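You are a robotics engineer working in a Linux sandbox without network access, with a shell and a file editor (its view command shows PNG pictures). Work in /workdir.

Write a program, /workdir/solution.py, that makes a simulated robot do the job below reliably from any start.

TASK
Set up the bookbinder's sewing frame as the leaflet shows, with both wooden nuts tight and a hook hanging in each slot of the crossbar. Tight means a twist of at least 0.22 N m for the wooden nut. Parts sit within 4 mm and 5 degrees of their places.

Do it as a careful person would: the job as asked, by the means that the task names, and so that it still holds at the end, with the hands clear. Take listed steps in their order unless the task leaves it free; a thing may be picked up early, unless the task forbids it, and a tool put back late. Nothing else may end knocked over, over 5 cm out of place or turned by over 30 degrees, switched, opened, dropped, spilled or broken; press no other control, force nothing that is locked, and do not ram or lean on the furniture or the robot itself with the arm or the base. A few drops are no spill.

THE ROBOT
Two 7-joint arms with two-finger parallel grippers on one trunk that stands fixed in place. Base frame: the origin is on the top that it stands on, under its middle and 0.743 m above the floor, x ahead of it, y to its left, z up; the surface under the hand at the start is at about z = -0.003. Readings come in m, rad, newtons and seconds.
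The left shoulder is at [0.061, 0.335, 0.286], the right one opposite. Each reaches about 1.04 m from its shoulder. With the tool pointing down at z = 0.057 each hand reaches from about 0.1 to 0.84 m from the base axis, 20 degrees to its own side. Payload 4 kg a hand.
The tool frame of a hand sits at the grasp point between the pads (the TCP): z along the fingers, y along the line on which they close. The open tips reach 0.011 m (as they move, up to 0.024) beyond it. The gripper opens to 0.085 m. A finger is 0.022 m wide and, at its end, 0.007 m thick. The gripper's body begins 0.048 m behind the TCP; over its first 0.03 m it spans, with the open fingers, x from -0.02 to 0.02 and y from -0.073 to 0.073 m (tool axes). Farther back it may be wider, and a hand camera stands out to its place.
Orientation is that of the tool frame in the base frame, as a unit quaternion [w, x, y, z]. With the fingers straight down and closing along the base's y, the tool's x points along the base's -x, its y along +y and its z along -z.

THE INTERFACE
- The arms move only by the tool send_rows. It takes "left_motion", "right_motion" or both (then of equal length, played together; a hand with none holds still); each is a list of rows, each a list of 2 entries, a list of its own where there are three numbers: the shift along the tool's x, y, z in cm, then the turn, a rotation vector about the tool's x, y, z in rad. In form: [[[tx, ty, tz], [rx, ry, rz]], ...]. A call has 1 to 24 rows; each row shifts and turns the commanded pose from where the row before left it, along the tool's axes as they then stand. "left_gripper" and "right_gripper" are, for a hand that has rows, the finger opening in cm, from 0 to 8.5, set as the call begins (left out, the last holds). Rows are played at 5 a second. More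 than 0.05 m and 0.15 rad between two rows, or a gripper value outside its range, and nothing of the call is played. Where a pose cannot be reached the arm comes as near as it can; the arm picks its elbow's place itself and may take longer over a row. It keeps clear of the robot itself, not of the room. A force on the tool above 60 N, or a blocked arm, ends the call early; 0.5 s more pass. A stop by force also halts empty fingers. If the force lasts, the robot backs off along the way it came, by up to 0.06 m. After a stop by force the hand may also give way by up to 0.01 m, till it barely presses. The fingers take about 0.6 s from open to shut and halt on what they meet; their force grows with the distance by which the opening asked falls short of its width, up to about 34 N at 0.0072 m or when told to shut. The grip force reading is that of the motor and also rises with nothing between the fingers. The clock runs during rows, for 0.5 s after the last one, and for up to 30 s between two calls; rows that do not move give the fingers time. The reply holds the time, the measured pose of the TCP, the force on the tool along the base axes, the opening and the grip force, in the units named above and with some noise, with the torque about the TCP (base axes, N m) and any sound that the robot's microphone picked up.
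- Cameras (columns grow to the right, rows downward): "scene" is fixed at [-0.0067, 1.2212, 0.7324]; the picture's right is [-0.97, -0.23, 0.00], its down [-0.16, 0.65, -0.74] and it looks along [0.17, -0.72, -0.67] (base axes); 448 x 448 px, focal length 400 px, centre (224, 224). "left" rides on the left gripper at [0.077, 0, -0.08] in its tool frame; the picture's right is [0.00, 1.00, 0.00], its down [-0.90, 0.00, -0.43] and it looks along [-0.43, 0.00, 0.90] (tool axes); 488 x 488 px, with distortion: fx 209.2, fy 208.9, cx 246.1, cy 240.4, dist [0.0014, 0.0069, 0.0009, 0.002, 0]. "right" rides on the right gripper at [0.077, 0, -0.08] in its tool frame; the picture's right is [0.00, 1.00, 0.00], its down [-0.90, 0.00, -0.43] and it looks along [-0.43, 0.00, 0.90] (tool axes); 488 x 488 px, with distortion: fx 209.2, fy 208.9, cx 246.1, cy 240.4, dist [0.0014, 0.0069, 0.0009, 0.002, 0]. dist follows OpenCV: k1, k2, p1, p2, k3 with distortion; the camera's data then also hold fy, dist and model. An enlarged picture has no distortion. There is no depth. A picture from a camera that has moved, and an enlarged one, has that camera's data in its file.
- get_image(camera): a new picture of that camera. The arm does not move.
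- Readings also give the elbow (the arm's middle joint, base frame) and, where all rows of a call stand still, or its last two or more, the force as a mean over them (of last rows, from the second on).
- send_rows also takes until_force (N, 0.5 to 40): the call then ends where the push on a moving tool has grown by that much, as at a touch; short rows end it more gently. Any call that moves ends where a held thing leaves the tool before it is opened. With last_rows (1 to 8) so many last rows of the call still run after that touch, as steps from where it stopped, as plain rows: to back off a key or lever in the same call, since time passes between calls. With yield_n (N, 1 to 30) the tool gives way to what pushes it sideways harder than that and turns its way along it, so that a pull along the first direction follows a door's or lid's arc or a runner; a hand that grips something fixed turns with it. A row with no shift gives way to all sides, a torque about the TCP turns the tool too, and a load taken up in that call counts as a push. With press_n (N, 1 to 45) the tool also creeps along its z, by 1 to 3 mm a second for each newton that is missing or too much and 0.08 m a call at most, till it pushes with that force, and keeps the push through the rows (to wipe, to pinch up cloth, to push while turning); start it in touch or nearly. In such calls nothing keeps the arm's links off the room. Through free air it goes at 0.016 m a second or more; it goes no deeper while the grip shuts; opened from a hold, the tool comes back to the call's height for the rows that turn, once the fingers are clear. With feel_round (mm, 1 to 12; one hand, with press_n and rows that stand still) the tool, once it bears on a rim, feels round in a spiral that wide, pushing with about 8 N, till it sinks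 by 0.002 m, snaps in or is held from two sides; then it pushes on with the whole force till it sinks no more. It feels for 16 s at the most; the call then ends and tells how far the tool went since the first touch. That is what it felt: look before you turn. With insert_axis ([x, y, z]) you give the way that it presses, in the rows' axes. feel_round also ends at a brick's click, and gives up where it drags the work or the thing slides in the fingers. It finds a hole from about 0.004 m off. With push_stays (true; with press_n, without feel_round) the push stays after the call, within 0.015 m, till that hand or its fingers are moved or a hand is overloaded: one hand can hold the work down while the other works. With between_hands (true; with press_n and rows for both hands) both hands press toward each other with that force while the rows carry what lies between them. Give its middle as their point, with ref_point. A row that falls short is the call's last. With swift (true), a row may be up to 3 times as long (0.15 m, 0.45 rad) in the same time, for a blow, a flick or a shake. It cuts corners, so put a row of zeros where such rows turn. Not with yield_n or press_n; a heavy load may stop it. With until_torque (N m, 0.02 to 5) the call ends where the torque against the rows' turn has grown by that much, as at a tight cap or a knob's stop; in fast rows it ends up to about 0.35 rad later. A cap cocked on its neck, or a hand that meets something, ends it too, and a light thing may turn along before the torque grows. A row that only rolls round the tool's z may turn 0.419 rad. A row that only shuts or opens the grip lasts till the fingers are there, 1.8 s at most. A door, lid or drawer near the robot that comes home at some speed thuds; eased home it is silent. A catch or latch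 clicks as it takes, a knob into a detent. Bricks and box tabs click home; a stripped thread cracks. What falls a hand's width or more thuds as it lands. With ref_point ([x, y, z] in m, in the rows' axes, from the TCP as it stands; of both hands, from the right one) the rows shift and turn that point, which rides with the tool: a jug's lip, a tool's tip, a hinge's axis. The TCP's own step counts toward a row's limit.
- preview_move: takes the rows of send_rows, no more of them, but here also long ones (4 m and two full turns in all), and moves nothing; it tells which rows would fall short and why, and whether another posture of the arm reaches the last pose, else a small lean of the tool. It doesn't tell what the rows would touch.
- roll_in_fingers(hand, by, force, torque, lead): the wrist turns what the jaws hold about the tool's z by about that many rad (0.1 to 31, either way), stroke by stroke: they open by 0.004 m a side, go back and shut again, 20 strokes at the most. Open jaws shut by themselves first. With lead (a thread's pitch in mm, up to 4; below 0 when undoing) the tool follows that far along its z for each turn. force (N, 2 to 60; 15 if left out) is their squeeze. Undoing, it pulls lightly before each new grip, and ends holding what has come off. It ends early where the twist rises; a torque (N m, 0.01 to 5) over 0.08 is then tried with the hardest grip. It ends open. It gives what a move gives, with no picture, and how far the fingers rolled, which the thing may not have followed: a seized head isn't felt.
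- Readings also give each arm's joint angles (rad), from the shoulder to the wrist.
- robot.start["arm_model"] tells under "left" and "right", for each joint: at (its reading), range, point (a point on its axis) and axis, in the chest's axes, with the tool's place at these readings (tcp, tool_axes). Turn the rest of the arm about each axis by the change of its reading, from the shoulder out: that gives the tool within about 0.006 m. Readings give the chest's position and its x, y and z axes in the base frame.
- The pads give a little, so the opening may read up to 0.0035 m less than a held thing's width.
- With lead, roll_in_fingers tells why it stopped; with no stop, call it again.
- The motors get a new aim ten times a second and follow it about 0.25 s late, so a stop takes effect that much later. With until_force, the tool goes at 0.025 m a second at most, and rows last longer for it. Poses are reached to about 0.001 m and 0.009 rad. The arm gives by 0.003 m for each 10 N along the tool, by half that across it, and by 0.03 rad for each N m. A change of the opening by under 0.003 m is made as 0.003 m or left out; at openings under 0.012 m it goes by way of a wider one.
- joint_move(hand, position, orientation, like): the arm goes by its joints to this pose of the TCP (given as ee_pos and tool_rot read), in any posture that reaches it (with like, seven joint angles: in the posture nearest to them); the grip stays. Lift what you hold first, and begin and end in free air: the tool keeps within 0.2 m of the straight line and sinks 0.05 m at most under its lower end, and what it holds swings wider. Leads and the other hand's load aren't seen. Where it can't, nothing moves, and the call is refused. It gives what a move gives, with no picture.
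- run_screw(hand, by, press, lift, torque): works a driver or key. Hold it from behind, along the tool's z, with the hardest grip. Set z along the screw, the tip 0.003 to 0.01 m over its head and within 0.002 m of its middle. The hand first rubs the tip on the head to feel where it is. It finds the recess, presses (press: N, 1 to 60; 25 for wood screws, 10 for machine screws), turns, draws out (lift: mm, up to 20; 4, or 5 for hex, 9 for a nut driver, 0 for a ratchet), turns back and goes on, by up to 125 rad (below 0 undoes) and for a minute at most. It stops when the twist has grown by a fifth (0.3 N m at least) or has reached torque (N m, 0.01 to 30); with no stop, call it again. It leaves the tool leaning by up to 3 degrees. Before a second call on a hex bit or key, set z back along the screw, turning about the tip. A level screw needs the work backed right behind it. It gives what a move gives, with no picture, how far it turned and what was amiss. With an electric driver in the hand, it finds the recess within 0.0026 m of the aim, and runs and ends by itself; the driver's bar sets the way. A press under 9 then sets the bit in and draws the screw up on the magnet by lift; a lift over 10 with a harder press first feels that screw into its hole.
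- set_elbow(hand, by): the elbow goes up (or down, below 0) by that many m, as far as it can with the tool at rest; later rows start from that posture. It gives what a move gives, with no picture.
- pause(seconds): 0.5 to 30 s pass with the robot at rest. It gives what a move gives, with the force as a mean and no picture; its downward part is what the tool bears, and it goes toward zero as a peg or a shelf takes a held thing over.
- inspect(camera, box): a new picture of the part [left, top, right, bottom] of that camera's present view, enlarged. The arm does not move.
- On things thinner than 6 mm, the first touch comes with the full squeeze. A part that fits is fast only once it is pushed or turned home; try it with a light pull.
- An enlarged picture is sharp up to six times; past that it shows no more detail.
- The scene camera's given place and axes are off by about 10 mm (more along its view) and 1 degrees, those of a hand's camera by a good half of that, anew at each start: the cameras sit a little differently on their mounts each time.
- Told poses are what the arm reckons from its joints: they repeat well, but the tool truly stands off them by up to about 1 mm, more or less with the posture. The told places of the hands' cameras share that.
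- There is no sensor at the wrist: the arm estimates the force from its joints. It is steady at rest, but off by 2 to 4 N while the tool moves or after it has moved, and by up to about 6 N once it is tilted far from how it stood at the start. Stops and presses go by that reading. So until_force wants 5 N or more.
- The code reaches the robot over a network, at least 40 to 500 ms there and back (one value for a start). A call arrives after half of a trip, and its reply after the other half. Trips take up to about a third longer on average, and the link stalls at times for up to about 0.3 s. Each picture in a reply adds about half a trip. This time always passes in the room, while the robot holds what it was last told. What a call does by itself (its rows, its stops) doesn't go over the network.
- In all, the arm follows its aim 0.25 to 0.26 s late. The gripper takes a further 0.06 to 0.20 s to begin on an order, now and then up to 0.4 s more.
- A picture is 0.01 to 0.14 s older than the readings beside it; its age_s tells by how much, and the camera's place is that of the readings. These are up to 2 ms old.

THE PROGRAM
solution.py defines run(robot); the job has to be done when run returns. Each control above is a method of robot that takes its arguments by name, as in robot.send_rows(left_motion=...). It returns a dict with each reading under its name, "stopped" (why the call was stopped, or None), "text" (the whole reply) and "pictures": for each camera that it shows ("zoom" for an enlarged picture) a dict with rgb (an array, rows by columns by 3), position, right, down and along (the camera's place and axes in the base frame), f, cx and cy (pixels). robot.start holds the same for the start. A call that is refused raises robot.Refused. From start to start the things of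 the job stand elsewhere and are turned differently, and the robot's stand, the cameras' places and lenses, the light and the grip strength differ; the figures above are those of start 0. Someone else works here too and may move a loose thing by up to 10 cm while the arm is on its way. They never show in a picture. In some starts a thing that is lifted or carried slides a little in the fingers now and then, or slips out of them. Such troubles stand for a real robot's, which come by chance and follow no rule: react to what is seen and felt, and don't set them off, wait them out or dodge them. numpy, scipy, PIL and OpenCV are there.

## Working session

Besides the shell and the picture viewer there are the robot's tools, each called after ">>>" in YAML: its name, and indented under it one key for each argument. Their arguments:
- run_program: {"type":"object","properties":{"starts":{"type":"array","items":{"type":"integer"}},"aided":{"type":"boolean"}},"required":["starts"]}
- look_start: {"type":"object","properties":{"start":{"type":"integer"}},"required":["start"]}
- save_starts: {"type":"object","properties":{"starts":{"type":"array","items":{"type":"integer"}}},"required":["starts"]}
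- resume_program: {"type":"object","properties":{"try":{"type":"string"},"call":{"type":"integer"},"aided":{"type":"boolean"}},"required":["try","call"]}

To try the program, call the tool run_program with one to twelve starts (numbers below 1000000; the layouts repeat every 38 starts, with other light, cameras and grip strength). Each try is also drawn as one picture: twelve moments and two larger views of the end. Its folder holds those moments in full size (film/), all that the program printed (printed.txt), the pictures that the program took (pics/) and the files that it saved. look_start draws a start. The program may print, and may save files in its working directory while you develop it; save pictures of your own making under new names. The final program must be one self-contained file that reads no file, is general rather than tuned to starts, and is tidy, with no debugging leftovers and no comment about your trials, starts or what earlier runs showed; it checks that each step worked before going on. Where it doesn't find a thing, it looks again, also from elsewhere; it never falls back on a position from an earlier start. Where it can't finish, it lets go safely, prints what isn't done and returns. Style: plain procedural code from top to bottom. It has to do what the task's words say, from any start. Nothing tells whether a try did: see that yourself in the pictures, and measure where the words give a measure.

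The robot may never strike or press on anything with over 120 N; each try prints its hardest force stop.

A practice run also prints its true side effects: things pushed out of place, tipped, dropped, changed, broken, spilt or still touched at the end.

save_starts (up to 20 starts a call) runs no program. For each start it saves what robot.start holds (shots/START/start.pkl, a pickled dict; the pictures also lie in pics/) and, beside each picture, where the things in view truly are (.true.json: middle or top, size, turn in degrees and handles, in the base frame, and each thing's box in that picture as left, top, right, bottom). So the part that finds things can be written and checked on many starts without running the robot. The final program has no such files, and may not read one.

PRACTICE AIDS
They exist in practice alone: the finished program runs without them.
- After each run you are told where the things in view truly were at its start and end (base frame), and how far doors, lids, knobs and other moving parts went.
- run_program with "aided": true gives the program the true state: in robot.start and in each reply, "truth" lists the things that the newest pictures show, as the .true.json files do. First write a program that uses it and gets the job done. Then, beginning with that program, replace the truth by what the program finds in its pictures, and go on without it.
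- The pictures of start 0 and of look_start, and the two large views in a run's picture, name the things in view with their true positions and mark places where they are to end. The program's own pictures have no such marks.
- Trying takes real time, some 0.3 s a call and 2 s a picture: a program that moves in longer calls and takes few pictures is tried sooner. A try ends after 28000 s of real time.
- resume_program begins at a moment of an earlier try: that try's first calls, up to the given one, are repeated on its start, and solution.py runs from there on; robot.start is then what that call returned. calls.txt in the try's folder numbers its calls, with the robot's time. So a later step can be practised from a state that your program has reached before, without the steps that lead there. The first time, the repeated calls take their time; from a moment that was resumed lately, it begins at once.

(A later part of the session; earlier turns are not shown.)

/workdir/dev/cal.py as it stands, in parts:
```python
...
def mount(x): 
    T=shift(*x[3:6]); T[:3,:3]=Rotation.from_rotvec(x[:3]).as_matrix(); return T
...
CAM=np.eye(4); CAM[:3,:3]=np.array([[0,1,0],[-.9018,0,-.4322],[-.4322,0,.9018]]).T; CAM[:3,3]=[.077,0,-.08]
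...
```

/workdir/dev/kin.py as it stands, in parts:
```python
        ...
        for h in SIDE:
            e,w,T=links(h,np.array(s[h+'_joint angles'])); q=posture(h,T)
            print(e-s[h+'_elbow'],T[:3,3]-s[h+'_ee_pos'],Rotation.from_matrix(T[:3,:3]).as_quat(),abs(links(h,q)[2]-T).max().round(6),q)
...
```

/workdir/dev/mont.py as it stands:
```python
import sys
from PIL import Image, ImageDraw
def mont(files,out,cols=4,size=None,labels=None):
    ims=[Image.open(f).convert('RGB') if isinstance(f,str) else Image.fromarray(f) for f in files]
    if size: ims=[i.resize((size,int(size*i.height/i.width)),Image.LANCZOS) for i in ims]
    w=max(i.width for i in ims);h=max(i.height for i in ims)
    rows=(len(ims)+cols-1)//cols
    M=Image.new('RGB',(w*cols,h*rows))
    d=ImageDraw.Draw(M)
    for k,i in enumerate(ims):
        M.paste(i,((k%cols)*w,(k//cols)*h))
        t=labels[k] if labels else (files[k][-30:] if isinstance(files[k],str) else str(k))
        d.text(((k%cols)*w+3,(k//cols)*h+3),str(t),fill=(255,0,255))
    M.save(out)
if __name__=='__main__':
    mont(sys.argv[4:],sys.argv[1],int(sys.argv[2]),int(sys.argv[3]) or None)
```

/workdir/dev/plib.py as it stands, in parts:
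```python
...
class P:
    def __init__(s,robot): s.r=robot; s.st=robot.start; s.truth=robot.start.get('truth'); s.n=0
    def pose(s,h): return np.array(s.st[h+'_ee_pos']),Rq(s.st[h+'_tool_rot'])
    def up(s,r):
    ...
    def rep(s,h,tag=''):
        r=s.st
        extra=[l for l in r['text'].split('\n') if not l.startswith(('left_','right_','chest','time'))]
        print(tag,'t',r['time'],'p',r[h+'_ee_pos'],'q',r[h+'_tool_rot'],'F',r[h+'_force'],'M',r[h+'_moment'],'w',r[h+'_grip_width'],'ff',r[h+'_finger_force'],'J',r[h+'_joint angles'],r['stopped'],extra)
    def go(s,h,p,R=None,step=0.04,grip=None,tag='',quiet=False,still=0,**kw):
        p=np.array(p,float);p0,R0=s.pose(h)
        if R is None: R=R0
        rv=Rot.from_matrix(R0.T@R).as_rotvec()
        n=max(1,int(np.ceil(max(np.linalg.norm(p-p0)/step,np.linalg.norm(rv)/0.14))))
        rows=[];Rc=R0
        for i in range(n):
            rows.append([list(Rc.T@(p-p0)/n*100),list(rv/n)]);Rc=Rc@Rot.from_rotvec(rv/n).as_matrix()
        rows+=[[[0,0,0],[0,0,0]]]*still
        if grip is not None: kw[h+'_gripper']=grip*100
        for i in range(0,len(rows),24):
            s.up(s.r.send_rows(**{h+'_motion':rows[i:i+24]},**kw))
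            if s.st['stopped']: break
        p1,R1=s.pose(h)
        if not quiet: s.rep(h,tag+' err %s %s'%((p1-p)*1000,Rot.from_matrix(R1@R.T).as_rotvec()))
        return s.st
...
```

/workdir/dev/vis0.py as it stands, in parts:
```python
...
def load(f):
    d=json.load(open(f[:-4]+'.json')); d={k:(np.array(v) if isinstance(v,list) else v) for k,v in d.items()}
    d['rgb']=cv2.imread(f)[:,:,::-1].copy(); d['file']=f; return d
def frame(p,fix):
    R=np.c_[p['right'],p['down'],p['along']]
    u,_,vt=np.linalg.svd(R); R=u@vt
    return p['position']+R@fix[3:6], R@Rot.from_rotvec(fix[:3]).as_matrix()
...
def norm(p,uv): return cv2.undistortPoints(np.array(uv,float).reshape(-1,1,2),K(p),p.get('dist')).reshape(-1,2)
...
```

View /tmp/a.png

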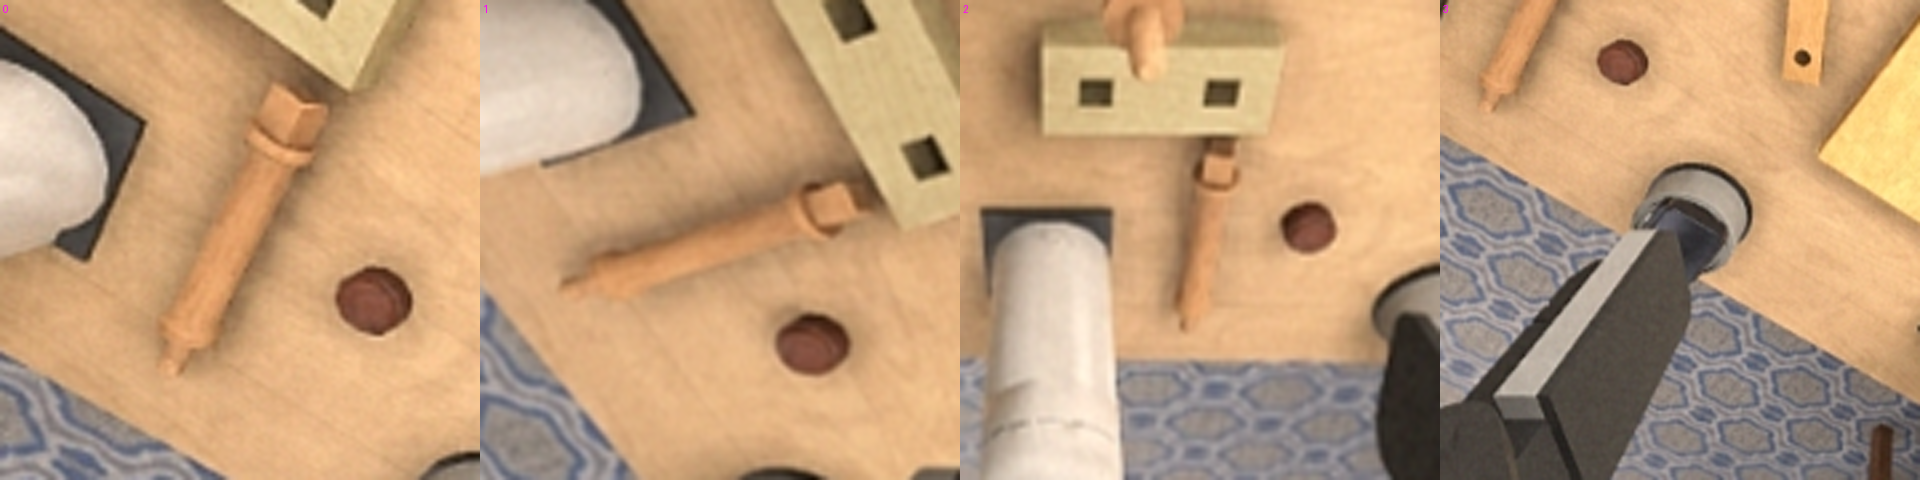

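```bash
cd /workdir/src && cat > a_base.py <<'E'
"""Sets up the bookbinder's sewing frame: uprights, crossbar, nuts, hooks.

The hand cameras are calibrated and the table is mapped first. Each part is then found, measured
from close by, picked up, measured again in the hand, lowered onto its seat by feel and checked.
Lengths are in m and angles in rad; a pose is a 4 x 4 matrix, in the base frame unless said otherwise.
"""
from types import SimpleNamespace

import cv2
import numpy as np
from numpy.linalg import inv, norm
from scipy.optimize import least_squares
from scipy.spatial import ConvexHull, cKDTree
from scipy.spatial.transform import Rotation

SIDE = {"left": 1, "right": -1}
OTHER = {"left": "right", "right": "left"}
SHOULDER = {hand: np.array([0.06, 0.33 * side, 0.2858]) for hand, side in SIDE.items()}
UPPER_ARM, FOREARM, WRIST = 0.4208, 0.3144, 0.3095
JOINT_LOW = np.array([-3.05, -2.19, -3.05, 0.2, -3.05, 0.1, -3.05])
JOINT_HIGH = np.array([3.05, 2.19, 3.05, 2.53, 3.05, 2.04, 3.05])
WIDE_OPEN = 0.085
SURVEY_HEIGHT = 0.42
VOXEL = 0.01
STILL = [[0, 0, 0], [0, 0, 0]]

job = SimpleNamespace()


class Trouble(Exception):
    """A step did not go as it should."""


# ---------------------------------------------------------------- poses

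def shift(x=0.0, y=0.0, z=0.0):
    offset = np.stack(np.broadcast_arrays(x, y, z), -1)
    pose = np.zeros(offset.shape[:-1] + (4, 4)) + np.eye(4)
    pose[..., :3, 3] = offset
    return pose


def turn(axis, angle):
    i, j = {"x": (1, 2), "y": (2, 0), "z": (0, 1)}[axis]
    pose = np.zeros(np.shape(angle) + (4, 4)) + np.eye(4)
    pose[..., i, i] = pose[..., j, j] = np.cos(angle)
    pose[..., j, i], pose[..., i, j] = np.sin(angle), -np.sin(angle)
    return pose


def motion(step):
    """The pose that shifts by step[:3] and turns by the rotation vector step[3:6]."""
    pose = shift(*step[:3])
    pose[:3, :3] = Rotation.from_rotvec(step[3:6]).as_matrix()
    return pose


def rotation_vector(pose):
    return Rotation.from_matrix(pose[..., :3, :3]).as_rotvec()


def downward(yaw=0.0, tilt=0.0):
    """Fingers down, leaning by tilt toward the camera's side."""
    return turn("z", yaw) @ turn("y", np.pi + tilt)


def apply(pose, points):
    return points @ np.swapaxes(pose[..., :3, :3], -1, -2) + pose[..., None, :3, 3]


def unit(vectors):
    return vectors / (norm(vectors, axis=-1, keepdims=True) + 1e-12)


def grid(*axes):
    return np.stack(np.meshgrid(*axes, indexing="ij"), -1).reshape(-1, len(axes))


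# ---------------------------------------------------------------- the arms' shape

def links(hand, joints):
    """Elbow, wrist and tool pose at these joint angles."""
    side = SIDE[hand]
    a = np.moveaxis(joints * [-side, 1, side, 1, side, 1, side], -1, 0)
    elbow = shift(*SHOULDER[hand]) @ turn("z", a[0]) @ turn("y", a[1]) @ shift(z=UPPER_ARM)
    wrist = elbow @ turn("z", a[2]) @ turn("y", a[3]) @ shift(z=FOREARM)
    tool = wrist @ turn("z", a[4]) @ turn("y", a[5]) @ turn("z", a[6] + np.pi) @ shift(z=WRIST)
    return elbow[..., :3, 3], wrist[..., :3, 3], tool


def posture(hand, tool):
    """Joint angles for a tool pose with the elbow up; out of reach gives a straight elbow."""
    wrist = tool[..., :3, 3] - WRIST * tool[..., :3, 2] - SHOULDER[hand]
    span = norm(wrist, axis=-1)
    azimuth = np.arctan2(wrist[..., 1], wrist[..., 0])
    bend = np.arccos(np.clip((span**2 - UPPER_ARM**2 - FOREARM**2) / (2 * UPPER_ARM * FOREARM), -1, 1))
    lean = np.arccos(wrist[..., 2] / span) - np.arctan2(FOREARM * np.sin(bend), UPPER_ARM + FOREARM * np.cos(bend))
    rest = turn("y", -lean - bend) @ turn("z", -azimuth) @ tool @ turn("z", np.pi)
    joints = np.stack([-azimuth, lean, 0 * lean, bend, np.arctan2(rest[..., 1, 2], rest[..., 0, 2]),
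                       np.arccos(np.clip(rest[..., 2, 2], -1, 1)), np.arctan2(rest[..., 2, 1], -rest[..., 2, 0])], -1)
    side = SIDE[hand]
    return joints * [side, 1, 1, 1, side, 1, side]


def station(hand, azimuth, radius, height, roll, tilt=0.0):
    """A tool pose in polar terms about the arm's base; azimuth and roll count toward the arm's own side."""
    side = SIDE[hand]
    return (shift(*SHOULDER[hand][:2]) @ turn("z", side * azimuth) @ shift(radius, 0, height)
            @ downward(np.pi + side * roll, tilt))


def polar(hand, tool):
    x, y = tool[:2, 3] - SHOULDER[hand][:2]
    return SIDE[hand] * np.arctan2(y, x), np.hypot(x, y)


def finger_balls(opening):
    """Balls (x, y, z, radius) that fill the fingers and the palm, in the tool frame."""
    half, tip = opening / 2, np.interp(opening, [0, 0.04, 0.06, WIDE_OPEN], [0.024, 0.0225, 0.019, 0.011])
    finger = np.array([[0, half + 0.005, tip - 0.009, 0.011], [0, half + 0.008, tip - 0.026, 0.014],
                       [0, half + 0.012, tip - 0.047, 0.019], [0, 0.038 + 0.3 * half, -0.06, 0.022],
                       [0, 0.036, -0.088, 0.025]])
    return np.vstack([finger, finger * [1, -1, 1, 1], [0, 0, -0.078, 0.027]])


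HAND_BALLS = np.array([[0.083, 0, -0.092, 0.026], [0.05, 0, -0.105, 0.026], [-0.046, 0, -0.105, 0.028],
                       [0.058, 0.025, -0.155, 0.028], [0.058, -0.025, -0.155, 0.028], [0, 0, -0.11, 0.042],
                       [0, 0, -0.16, 0.046], [0, 0, -0.21, 0.046], [0, 0, -0.26, 0.046], [0, 0, -0.31, 0.058]])
TRUNK_BALLS = np.array([[*SHOULDER[hand][:2], z, 0.05] for hand in SIDE for z in (0.03, 0.08, 0.13, 0.18, 0.23)]
                       + [[*SHOULDER[hand], 0.065] for hand in SIDE]
                       + [[0, 0, 0.02, 0.055], [0.05, 0, 0.1, 0.035], [-0.05, 0, 0.1, 0.035]]
                       + [[0, 0, z, 0.035] for z in np.arange(0.1, 1.0, 0.05)])


def moved(pose, balls):
    centres = apply(pose, balls[:, :3])
    return np.concatenate([centres, np.broadcast_to(balls[:, 3:], centres.shape[:-1] + (1,))], -1)


def arm_balls(hand, joints, opening, load=np.zeros((0, 4))):
    """Balls that fill the hand, its load (given in the tool frame) and the arm."""
    elbow, wrist, tool = links(hand, joints)
    centres = np.stack([SHOULDER[hand] + (elbow - SHOULDER[hand]) * t for t in (0.4, 0.6, 0.8, 1.0)]
                       + [elbow + (wrist - elbow) * t for t in (0.25, 0.5, 0.75)], -2)
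    arm = np.concatenate([centres, np.full(centres.shape[:-1] + (1,), 0.055)], -1)
    return np.concatenate([moved(tool, np.vstack([finger_balls(opening), HAND_BALLS, load])), arm], -2)


# ---------------------------------------------------------------- moving

def joints_now(hand):
    return np.array(job.reading[hand + "_joint angles"])


def tool_now(hand):
    w, x, y, z = job.reading[hand + "_tool_rot"]
    return motion([*job.reading[hand + "_ee_pos"], *Rotation.from_quat([x, y, z, w]).as_rotvec()])


def opening_now(hand):
    return float(np.clip(job.reading[hand + "_grip_width"], 0, WIDE_OPEN))


def play(hand, rows, **options):
    """Plays rows; tells whether the call ended early."""
    job.reading = job.robot.send_rows(**{hand + "_motion": rows}, **options)
    if job.reading["stopped"]:
        job.aim[hand] = tool_now(hand)
    return bool(job.reading["stopped"])


def slide(hand, goal, step=0.025, **options):
    """Moves the tool straight to goal; tells whether it was stopped on the way."""
    start = job.aim[hand]
    way, spin = goal[:3, 3] - start[:3, 3], rotation_vector(inv(start) @ goal)
    count = int(max(norm(way) / step, norm(spin) / 0.12)) + 1
    rows = [[(100 * way / count @ (start @ motion([0, 0, 0, *spin * k / count]))[:3, :3]).tolist(),
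             (spin / count).tolist()] for k in range(count)]
    job.aim[hand] = goal
    return any(play(hand, rows[k:k + 24], **options) for k in range(0, count, 24))


def set_grip(hand, opening):
    play(hand, [STILL], **{hand + "_gripper": 100 * min(opening, WIDE_OPEN)})


def swing(hand, goal):
    """One move by the joints into the elbow-up posture at goal."""
    x, y, z, w = Rotation.from_matrix(goal[:3, :3]).as_quat()
    try:
        job.reading = job.robot.joint_move(hand=hand, position=goal[:3, 3].tolist(), orientation=[w, x, y, z],
                                           like=posture(hand, goal).tolist())
    except job.robot.Refused as refusal:
        raise Trouble(f"the {hand} arm refused a move: {refusal}")
    job.aim[hand] = tool_now(hand) if job.reading["stopped"] else goal
    if job.reading["stopped"]:
        raise Trouble(f"the {hand} arm was stopped: {job.reading['stopped']}")


def crowding(hand, joints, opening, margin, load=np.zeros((0, 4)), skip=(), both_arms=True):
    """A cost for coming within margin of anything or near a joint's limit; infinite where it would touch."""
    slack = np.minimum(joints - JOINT_LOW, JOINT_HIGH - joints)
    cost = np.where(slack.min(-1) > 0, (np.maximum(1 - slack / 0.25, 0) ** 2).sum(-1), np.inf)
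    possible = np.isfinite(cost)
    balls = arm_balls(hand, joints[possible], opening, load)
    centres, radii = balls[..., :3], balls[..., 3]
    others = [TRUNK_BALLS] + [part_balls(part) for part in job.parts if not any(part is other for other in skip)]
    if both_arms:
        others.append(arm_balls(OTHER[hand], joints_now(OTHER[hand]), opening_now(OTHER[hand])))
    distance = job.obstacles.query(centres, distance_upper_bound=margin + 0.06)[0]
    for group in others:
        for radius in np.unique(group[:, 3]):
            tree = cKDTree(group[group[:, 3] == radius, :3])
            distance = np.minimum(distance, tree.query(centres, distance_upper_bound=margin + 0.13)[0] - radius)
    walls = -(centres[..., :2] @ job.room[:, :2].T + job.room[:, 2]).max(-1)
    gaps = np.minimum(np.minimum(distance, walls), centres[..., 2] - job.table + 0.004) - radii
    cost[possible] += np.where(gaps.min(-1) > -0.004, (np.maximum(1 - gaps / margin, 0) ** 3).sum(-1), np.inf)
    return cost


def find_way(hand, goal):
    """Postures to pass on the way to goal, at most two, and the goal's own; None if no way is free."""
    def exits(tool):
        azimuth, radius = polar(hand, tool)
        outward = turn("z", SIDE[hand] * azimuth)[:3, 0]
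        steps = [outward * (r - radius) + [0, 0, z - tool[2, 3]]
                 for r in (radius, 0.28, 0.42, 0.55) for z in (tool[2, 3], tool[2, 3] + 0.07, 0.33, 0.42, 0.5)]
        return posture(hand, shift(*np.transpose(steps)) @ tool)

    def leg_cost(first, last):
        first, last = np.broadcast_arrays(first, last)
        path = first[..., None, :] + (last - first)[..., None, :] * np.linspace(0.04, 1, 25)[:, None]
        length = norm(np.diff(links(hand, path)[2][..., :3, 3], axis=-2), axis=-1).sum(-1)
        crowd = crowding(hand, path, opening_now(hand), 0.09, load_balls(hand), skip=[job.held[hand]]).mean(-1)
        return np.where(np.abs(last - first).max(-1) < 1e-6, 0, 0.2 + length + 8 * crowd * (length + 0.05))

    starts, ends = exits(job.aim[hand]), exits(goal)
    cost = leg_cost(starts[0], starts)[:, None] + leg_cost(starts[:, None], ends) + leg_cost(ends, ends[0])
    i, j = np.unravel_index(cost.argmin(), cost.shape)
    return [starts[0], starts[i], ends[j], ends[0]] if np.isfinite(cost[i, j]) else None


def travel(hand, goal):
    way = find_way(hand, goal)
    if way is None:
        raise Trouble(f"the {hand} arm finds no free way")
    for first, last in zip(way, way[1:]):
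        change = np.abs(last - first)
        if change.max() > 1e-6:
            for joints in np.linspace(first, last, 2 + int(change[:6].max() / 1.1))[1:]:
                swing(hand, links(hand, joints)[2])


def park(hand):
    """Takes the arm high up and as far to its own side as the room allows."""
    options = grid(np.arange(-0.3, 1.7, 0.15), [0.3, 0.45])
    poses = station(hand, *options.T, SURVEY_HEIGHT, np.clip(-joints_now(hand)[6], -2.4, 2.4))
    cost = crowding(hand, posture(hand, poses), opening_now(hand), 0.09) - options @ [1, 1]
    if norm(poses[cost.argmin(), :3, 3] - job.aim[hand][:3, 3]) > 0.1:
        travel(hand, poses[cost.argmin()])


def load_balls(hand):
    part = job.held[hand]
    return np.zeros((0, 4)) if part is None else moved(part.in_hand @ inv(part.pose), part_balls(part))
E
cat > b_see.py <<'E'


# ---------------------------------------------------------------- pictures

def new_picture(hand, data):
    told = shift(*data["position"])
    told[:3, :3] = Rotation.from_matrix(np.column_stack([data["right"], data["down"], data["along"]])).as_matrix()
    log = np.log(np.asarray(data["rgb"], np.float32) + 12)
    picture = SimpleNamespace(
        hand=hand, told=told, pose=told @ job.mount[hand], log=log, grey=log.mean(2), size=log.shape[0],
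        focal=np.array([data["f"], data.get("fy", data["f"])]), centre=np.array([data["cx"], data["cy"]]) - 0.5,
        distortion=data.get("dist", [0] * 5), fingers=moved(tool_now(hand), finger_balls(opening_now(hand))))
    mask_fingers(picture)
    return picture


def mask_fingers(picture):
    """Marks the pixels that look past the fingers."""
    pixels = (np.arange(picture.size // 4) * 4 + 1.5)
    rays = unit(np.c_[(grid(pixels, pixels)[:, ::-1] - picture.centre) / picture.focal, np.ones(len(pixels) ** 2)])
    balls = moved(inv(picture.pose), picture.fingers)
    hit = norm(np.cross(rays[:, None], balls[:, :3]), axis=-1) < balls[:, 3] + 0.002
    free = (~hit.any(1)).reshape(len(pixels), -1).astype(np.uint8)
    picture.free = np.pad(cv2.resize(free, (picture.size,) * 2)[3:-3, 3:-3], 3)


def snap(hand):
    return new_picture(hand, job.robot.get_image(camera=hand)["pictures"][hand])


def project(picture, points):
    local = (points - picture.pose[:3, 3]) @ picture.pose[:3, :3]
    x, y = np.moveaxis(local[..., :2] / np.maximum(local[..., 2:], 1e-3), -1, 0)
    k1, k2, p1, p2, k3 = picture.distortion
    r = np.minimum(x * x + y * y, 4)
    gain = 1 + r * (k1 + r * (k2 + r * k3))
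    bent = np.stack([x * gain + 2 * p1 * x * y + p2 * (r + 2 * x * x), y * gain + 2 * p2 * x * y + p1 * (r + 2 * y * y)], -1)
    return np.clip(bent * picture.focal + picture.centre, -9999, 9999).astype(np.float32)


def sample(image, pixels):
    """The image's values at pixels, of any shape; zero outside it."""
    flat = pixels.reshape(-1, 2)
    padded = np.pad(flat, ((0, 512 - len(flat) % 512), (0, 0))).reshape(-1, 512, 2)
    values = cv2.remap(image, padded, None, cv2.INTER_LINEAR).reshape(-1, *image.shape[2:])
    return values[:len(flat)].reshape(pixels.shape[:-1] + image.shape[2:])


def plane(xs, ys, z):
    return np.stack(np.broadcast_arrays(xs[:, None], ys, z), -1)


def texture(picture, points):
    """The fine detail that the picture shows at a 2-D array of points, and where it shows them."""
    pixels = project(picture, points)
    grey = cv2.GaussianBlur(cv2.remap(picture.grey, pixels, None, cv2.INTER_LINEAR, borderMode=cv2.BORDER_REPLICATE), (0, 0), 0.7)
    free = cv2.erode(sample(picture.free, pixels), np.ones((7, 7)))
    return np.clip(128 + 350 * (grey - cv2.GaussianBlur(grey, (0, 0), 5)), 0, 255).astype(np.uint8), free


def calibrate(hand, pictures):
    """Finds how the camera sits on the hand: rays to the same feature from two pictures have to meet."""
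    middle, span = np.mean([picture.told[:2, 3] for picture in pictures], 0), np.arange(-0.7, 0.7, 0.002)
    sift = cv2.SIFT_create(1200, contrastThreshold=0.02, enable_precise_upscale=True)
    features = []
    for picture in pictures:
        keys, looks = sift.detectAndCompute(*texture(picture, plane(middle[0] + span, middle[1] + span, 0.0)))
        if len(keys) > 10:
            spots = np.array([[*(middle + span[0] + 0.002 * np.array(key.pt[::-1])), 0] for key in keys])
            features.append((picture.told, spots, unit(apply(inv(picture.pose), spots)), looks))
    pairs = []
    for i, (pose_a, spots_a, rays_a, looks_a) in enumerate(features):
        for pose_b, spots_b, rays_b, looks_b in features[:i]:
            if norm(pose_a[:3, 3] - pose_b[:3, 3]) > 0.03:
                pairs += [(pose_a, pose_b, rays_a[best.queryIdx], rays_b[best.trainIdx])
                          for best, second in cv2.BFMatcher().knnMatch(looks_a, looks_b, k=2)
                          if best.distance < 0.75 * second.distance
                          and norm(spots_a[best.queryIdx] - spots_b[best.trainIdx]) < 0.08]
    if len(pairs) < 60:
        raise Trouble(f"the {hand} camera sees too little to be calibrated")
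    poses_a, poses_b, rays_a, rays_b = map(np.array, zip(*pairs))

    def misses(step, tolerance):
        a, b = poses_a @ motion(step), poses_b @ motion(step)
        base = unit(b[:, :3, 3] - a[:, :3, 3])
        ray_a, ray_b = np.einsum("nij,nj->ni", a[:, :3, :3], rays_a), np.einsum("nij,nj->ni", b[:, :3, :3], rays_b)
        spread = np.hypot(norm(np.cross(base, ray_a), axis=1), norm(np.cross(base, ray_b), axis=1))
        return np.r_[(np.cross(ray_a, ray_b) * base).sum(1) / spread / tolerance, step / 0.02]

    step = np.zeros(6)
    for tolerance in (0.005, 0.001):
        step = least_squares(misses, step, args=(tolerance,), loss="cauchy", x_scale=0.01).x
    job.mount[hand] = motion(step)
    for picture in pictures:
        picture.pose = picture.told @ job.mount[hand]
        mask_fingers(picture)


# ---------------------------------------------------------------- the map of the table

def stereo(first, second, focal=200, half=300):
    """The points that two pictures agree on."""
    base = second.pose[:3, 3] - first.pose[:3, 3]
    across = unit(base)
    down = unit(across * across[2] - [0, 0, 1])
    span = np.arange(-half, half) / focal
    rays = down + span[:, None, None] * np.cross(down, across) + span[:, None] * across
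    (left, left_free), (right, right_free) = (texture(p, p.pose[:3, 3] + rays) for p in (first, second))
    most = 16 * int(focal * norm(base) / 0.15 / 16 + 1)
    matcher = cv2.StereoSGBM_create(0, most, 7, P1=400, P2=2500, disp12MaxDiff=1, uniquenessRatio=15,
                                    speckleWindowSize=150, speckleRange=1)
    disparity = matcher.compute(*(np.pad(np.where(free, image, 128), ((0, 0), (most, 0)), constant_values=128)
                                  for image, free in ((left, left_free), (right, right_free))))[:, most:] / 16
    rows, columns = np.indices(disparity.shape)
    partners = np.dstack([columns - disparity, rows]).astype(np.float32)
    a, b = left - np.float32(128), sample(right, partners) - np.float32(128)
    likeness = cv2.blur(a * b, (9, 9)) / np.sqrt(cv2.blur(a * a, (9, 9)) * cv2.blur(b * b, (9, 9)) + 1)
    good = (disparity > 3) & (left_free > 0) & (sample(right_free, partners) > 0) & (likeness > 0.6)
    return first.pose[:3, 3] + rays[good] * (focal * norm(base) / disparity[good, None])


def add_to_map(picture):
    """Pairs a picture with its nearest forerunners; a voxel counts once two pairs have seen it."""
    apart = [norm(picture.pose[:2, 3] - other.pose[:2, 3]) for other in job.pictures]
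    arms = np.vstack([arm_balls(hand, joints_now(hand), WIDE_OPEN) for hand in SIDE] + [TRUNK_BALLS])
    for k in [k for k in np.argsort(apart) if 0.06 < apart[k] < 0.24][:3]:
        voxels = np.unique(np.round(stereo(picture, job.pictures[k]) / VOXEL).astype(np.int16), axis=0)
        on_robot = (norm(voxels[:, None] * VOXEL - arms[:, :3], axis=-1) < arms[:, 3] + 0.035).any(1)
        job.votes.append(voxels[~on_robot])
    job.pictures.append(picture)
    if job.votes:
        voxels, votes = np.unique(np.vstack(job.votes), axis=0, return_counts=True)
        job.cloud = voxels[votes > 1] * VOXEL
        rebuild_map()


def rebuild_map():
    """Obstacles are the cloud's points above the table; the room reaches as far as the table was seen."""
    level = np.abs(job.cloud[:, 2] - job.table) < 0.016
    job.obstacles = cKDTree(job.cloud[job.cloud[:, 2] > job.table + 0.018])
    job.ground = cKDTree(job.cloud[level, :2])
    crowded = job.ground.query_ball_point(job.ground.data, 0.03, return_length=True) > 12
    job.room = ConvexHull(np.vstack([job.known_free, job.ground.data[crowded]])).equations


def first_look(hand):
    """Rolls and tilts the hand above where it starts, which calibrates its camera and begins the map."""
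    azimuth, radius = polar(hand, job.aim[hand])
    radius, way = min(radius, 0.48), np.sign(-joints_now(hand)[6])
    views = [(0, roll * way, 0) for roll in (2.4, 1.2, 0, -1.2, -2.4)]
    views += [(-0.09, -2.1 * way, -0.45), (-0.06, -1.57 * way, -0.3), (-0.1, -1.0 * way, 0.45), (-0.12, -1.57 * way, 0)]
    pictures = []
    for nearer, roll, tilt in views:
        swing(hand, station(hand, azimuth, radius + nearer, SURVEY_HEIGHT, roll, tilt))
        pictures.append(snap(hand))
    calibrate(hand, pictures)
    for picture in pictures:
        add_to_map(picture)


def sweep(hand):
    """Takes pictures from high above every free stretch of the table that the hand can reach."""
    roll = np.copysign(1.57, -joints_now(hand)[6])
    poses = np.array([station(hand, azimuth, radius, SURVEY_HEIGHT, roll)
                      for radius in (0.3, 0.44, 0.56) for azimuth in np.arange(-0.9, 1.7, 0.07 / radius)])
    while len(poses):
        eyes = apply(poses, np.array([[0.077, 0, -0.08]]))[:, 0, :2]
        fresh = cKDTree([picture.pose[:2, 3] for picture in job.pictures]).query(eyes)[0] > 0.13
        over_table = job.ground.query(eyes)[0] < 0.04
        useful = fresh & over_table & (crowding(hand, posture(hand, poses), WIDE_OPEN, 0.09) < 0.3)
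        if not useful.any():
            break
        k = np.where(useful, norm(poses[:, :3, 3] - job.aim[hand][:3, 3], axis=1), np.inf).argmin()
        if find_way(hand, poses[k]):
            travel(hand, poses[k])
            add_to_map(snap(hand))
        poses = np.delete(poses, k, 0)


def survey():
    for hand in SIDE:
        slide(hand, shift(z=SURVEY_HEIGHT - job.aim[hand][2, 3]) @ job.aim[hand], 0.04)
    for hand in SIDE:
        first_look(hand)
    for hand in SIDE:
        park(OTHER[hand])
        sweep(hand)


def begin(robot):
    job.robot, job.reading = robot, robot.start
    job.aim = {hand: tool_now(hand) for hand in SIDE}
    job.mount = {hand: np.eye(4) for hand in SIDE}
    job.held = {hand: None for hand in SIDE}
    job.parts, job.pictures, job.votes = [], [], []
    job.table, job.scale = 0.0, 1.0
    around = turn("z", np.arange(8) * np.pi / 4)[:, :2, 0]
    job.known_free = np.vstack([job.aim[hand][:2, 3] + 0.15 * around for hand in SIDE]
                               + [SHOULDER[hand][:2] + [-0.15, 0] + 0.3 * around for hand in SIDE])
E
cat > /workdir/dev/build.py <<'E'
import glob
open('/workdir/dev/main.py','w').write(''.join(open(f).read() for f in sorted(glob.glob('/workdir/src/*.py'))))
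E
cd /workdir; python dev/build.py; cat > solution.py <<'E'
import sys; sys.path.insert(0,'/workdir/dev')
import pickle,time
import numpy as np
import main as M
def run(robot):
    raw=[]; truth=list(robot.start.get('truth',[]))
    gi=robot.get_image
    def snap(hand):
        r=gi(camera=hand); d=r['pictures'][hand]
        for t in r.get('truth',[]):
            if not any(t['name']==u['name'] and np.allclose(t['centre'],u['centre'],atol=.003) for u in truth): truth.append(t)
        raw.append((hand,dict(d,rgb=np.asarray(d['rgb'],np.uint8)),{k:v for k,v in M.job.reading.items() if k not in('pictures','text','truth')}))
        return M.new_picture(hand,d)
    M.snap=snap
    M.begin(robot); t=time.process_time()
    try: M.survey()
    except M.Trouble as e: print('TROUBLE',e)
    j=M.job
    pickle.dump(dict(raw=raw,truth=truth,mount=j.mount,votes=j.votes,cloud=j.cloud,known_free=j.known_free,reading={k:v for k,v in j.reading.items() if k not in('pictures','text','truth')}),open('survey.pkl','wb'))
    print(len(raw),'pictures; cpu',time.process_time()-t)
E
cat > /tmp/t.py <<'E'
import sys; sys.path.insert(0,'/workdir/dev')
import main as M, pickle, numpy as np, time, cv2
from mont import mont
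np.set_printoptions(precision=4,suppress=True)
s=pickle.load(open('/workdir/shots/7/start.pkl','rb'))
class R: start=s
M.begin(R); j=M.job
log,truth=pickle.load(open('/workdir/runs/013_start7/survey.pkl','rb'))
from cal import CAM
ps=[]
for d in log[1:12]:
    T=np.eye(4); T[:3,:3]=np.c_[d['right'],d['down'],d['along']]; T[:3,3]=d['position']; T=T@np.linalg.inv(CAM)
    x,y,z,w=M.Rotation.from_matrix(T[:3,:3]).as_quat(); j.reading=dict(s,left_ee_pos=T[:3,3],left_tool_rot=[w,x,y,z])
    ps.append(M.new_picture('left',d))
t=time.time(); M.calibrate('left',ps); print(time.time()-t,CAM[:3,:3]@j.mount['left'][:3,3])
t=time.time()
for p in ps: M.add_to_map(p)
print(time.time()-t,len(j.cloud),len(j.room))
j.reading=s
t=time.time(); print(M.find_way('left',M.station('left',1.2,.45,.42,1.57)),time.time()-t)
mont([np.where(p.free[...,None]>0,d['rgb'],d['rgb']//2+np.uint8([100,0,0])) for p,d in zip(ps[:2],log[1:])],'/tmp/a.png',2)
E
python /tmp/t.py
```

```text
1.828345537185669 [ 0.01  0.01 -0.01]
6.086193561553955 19518 14
[array([-0.64,  0.4 ,  0.  ,  1.36,  0.  ,  1.39, -2.51]), array([-0.64,  0.4 ,  0.  ,  1.36,  0.  ,  1.39, -2.51]), array([-1.2 ,  0.34,  0.  ,  1.09, -0.  ,  1.72, -1.57]), array([-1.2 ,  0.34,  0.  ,  1.09, -0.  ,  1.72, -1.57])] 0.7842342853546143
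```

View /tmp/a.png

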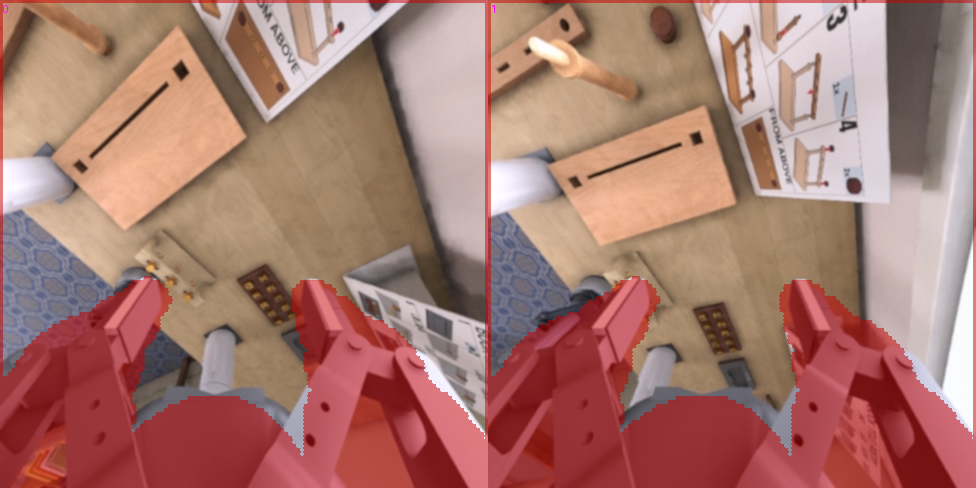

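```bash
cd /workdir; sed -i 's/\[0, 0.036, -0.088, 0.025\]/[0, 0.033, -0.082, 0.027]/; s/\[0, 0, -0.078, 0.027\]/[0, 0, -0.077, 0.029]/' src/a_base.py; python dev/build.py
```

```text
(no output)
```

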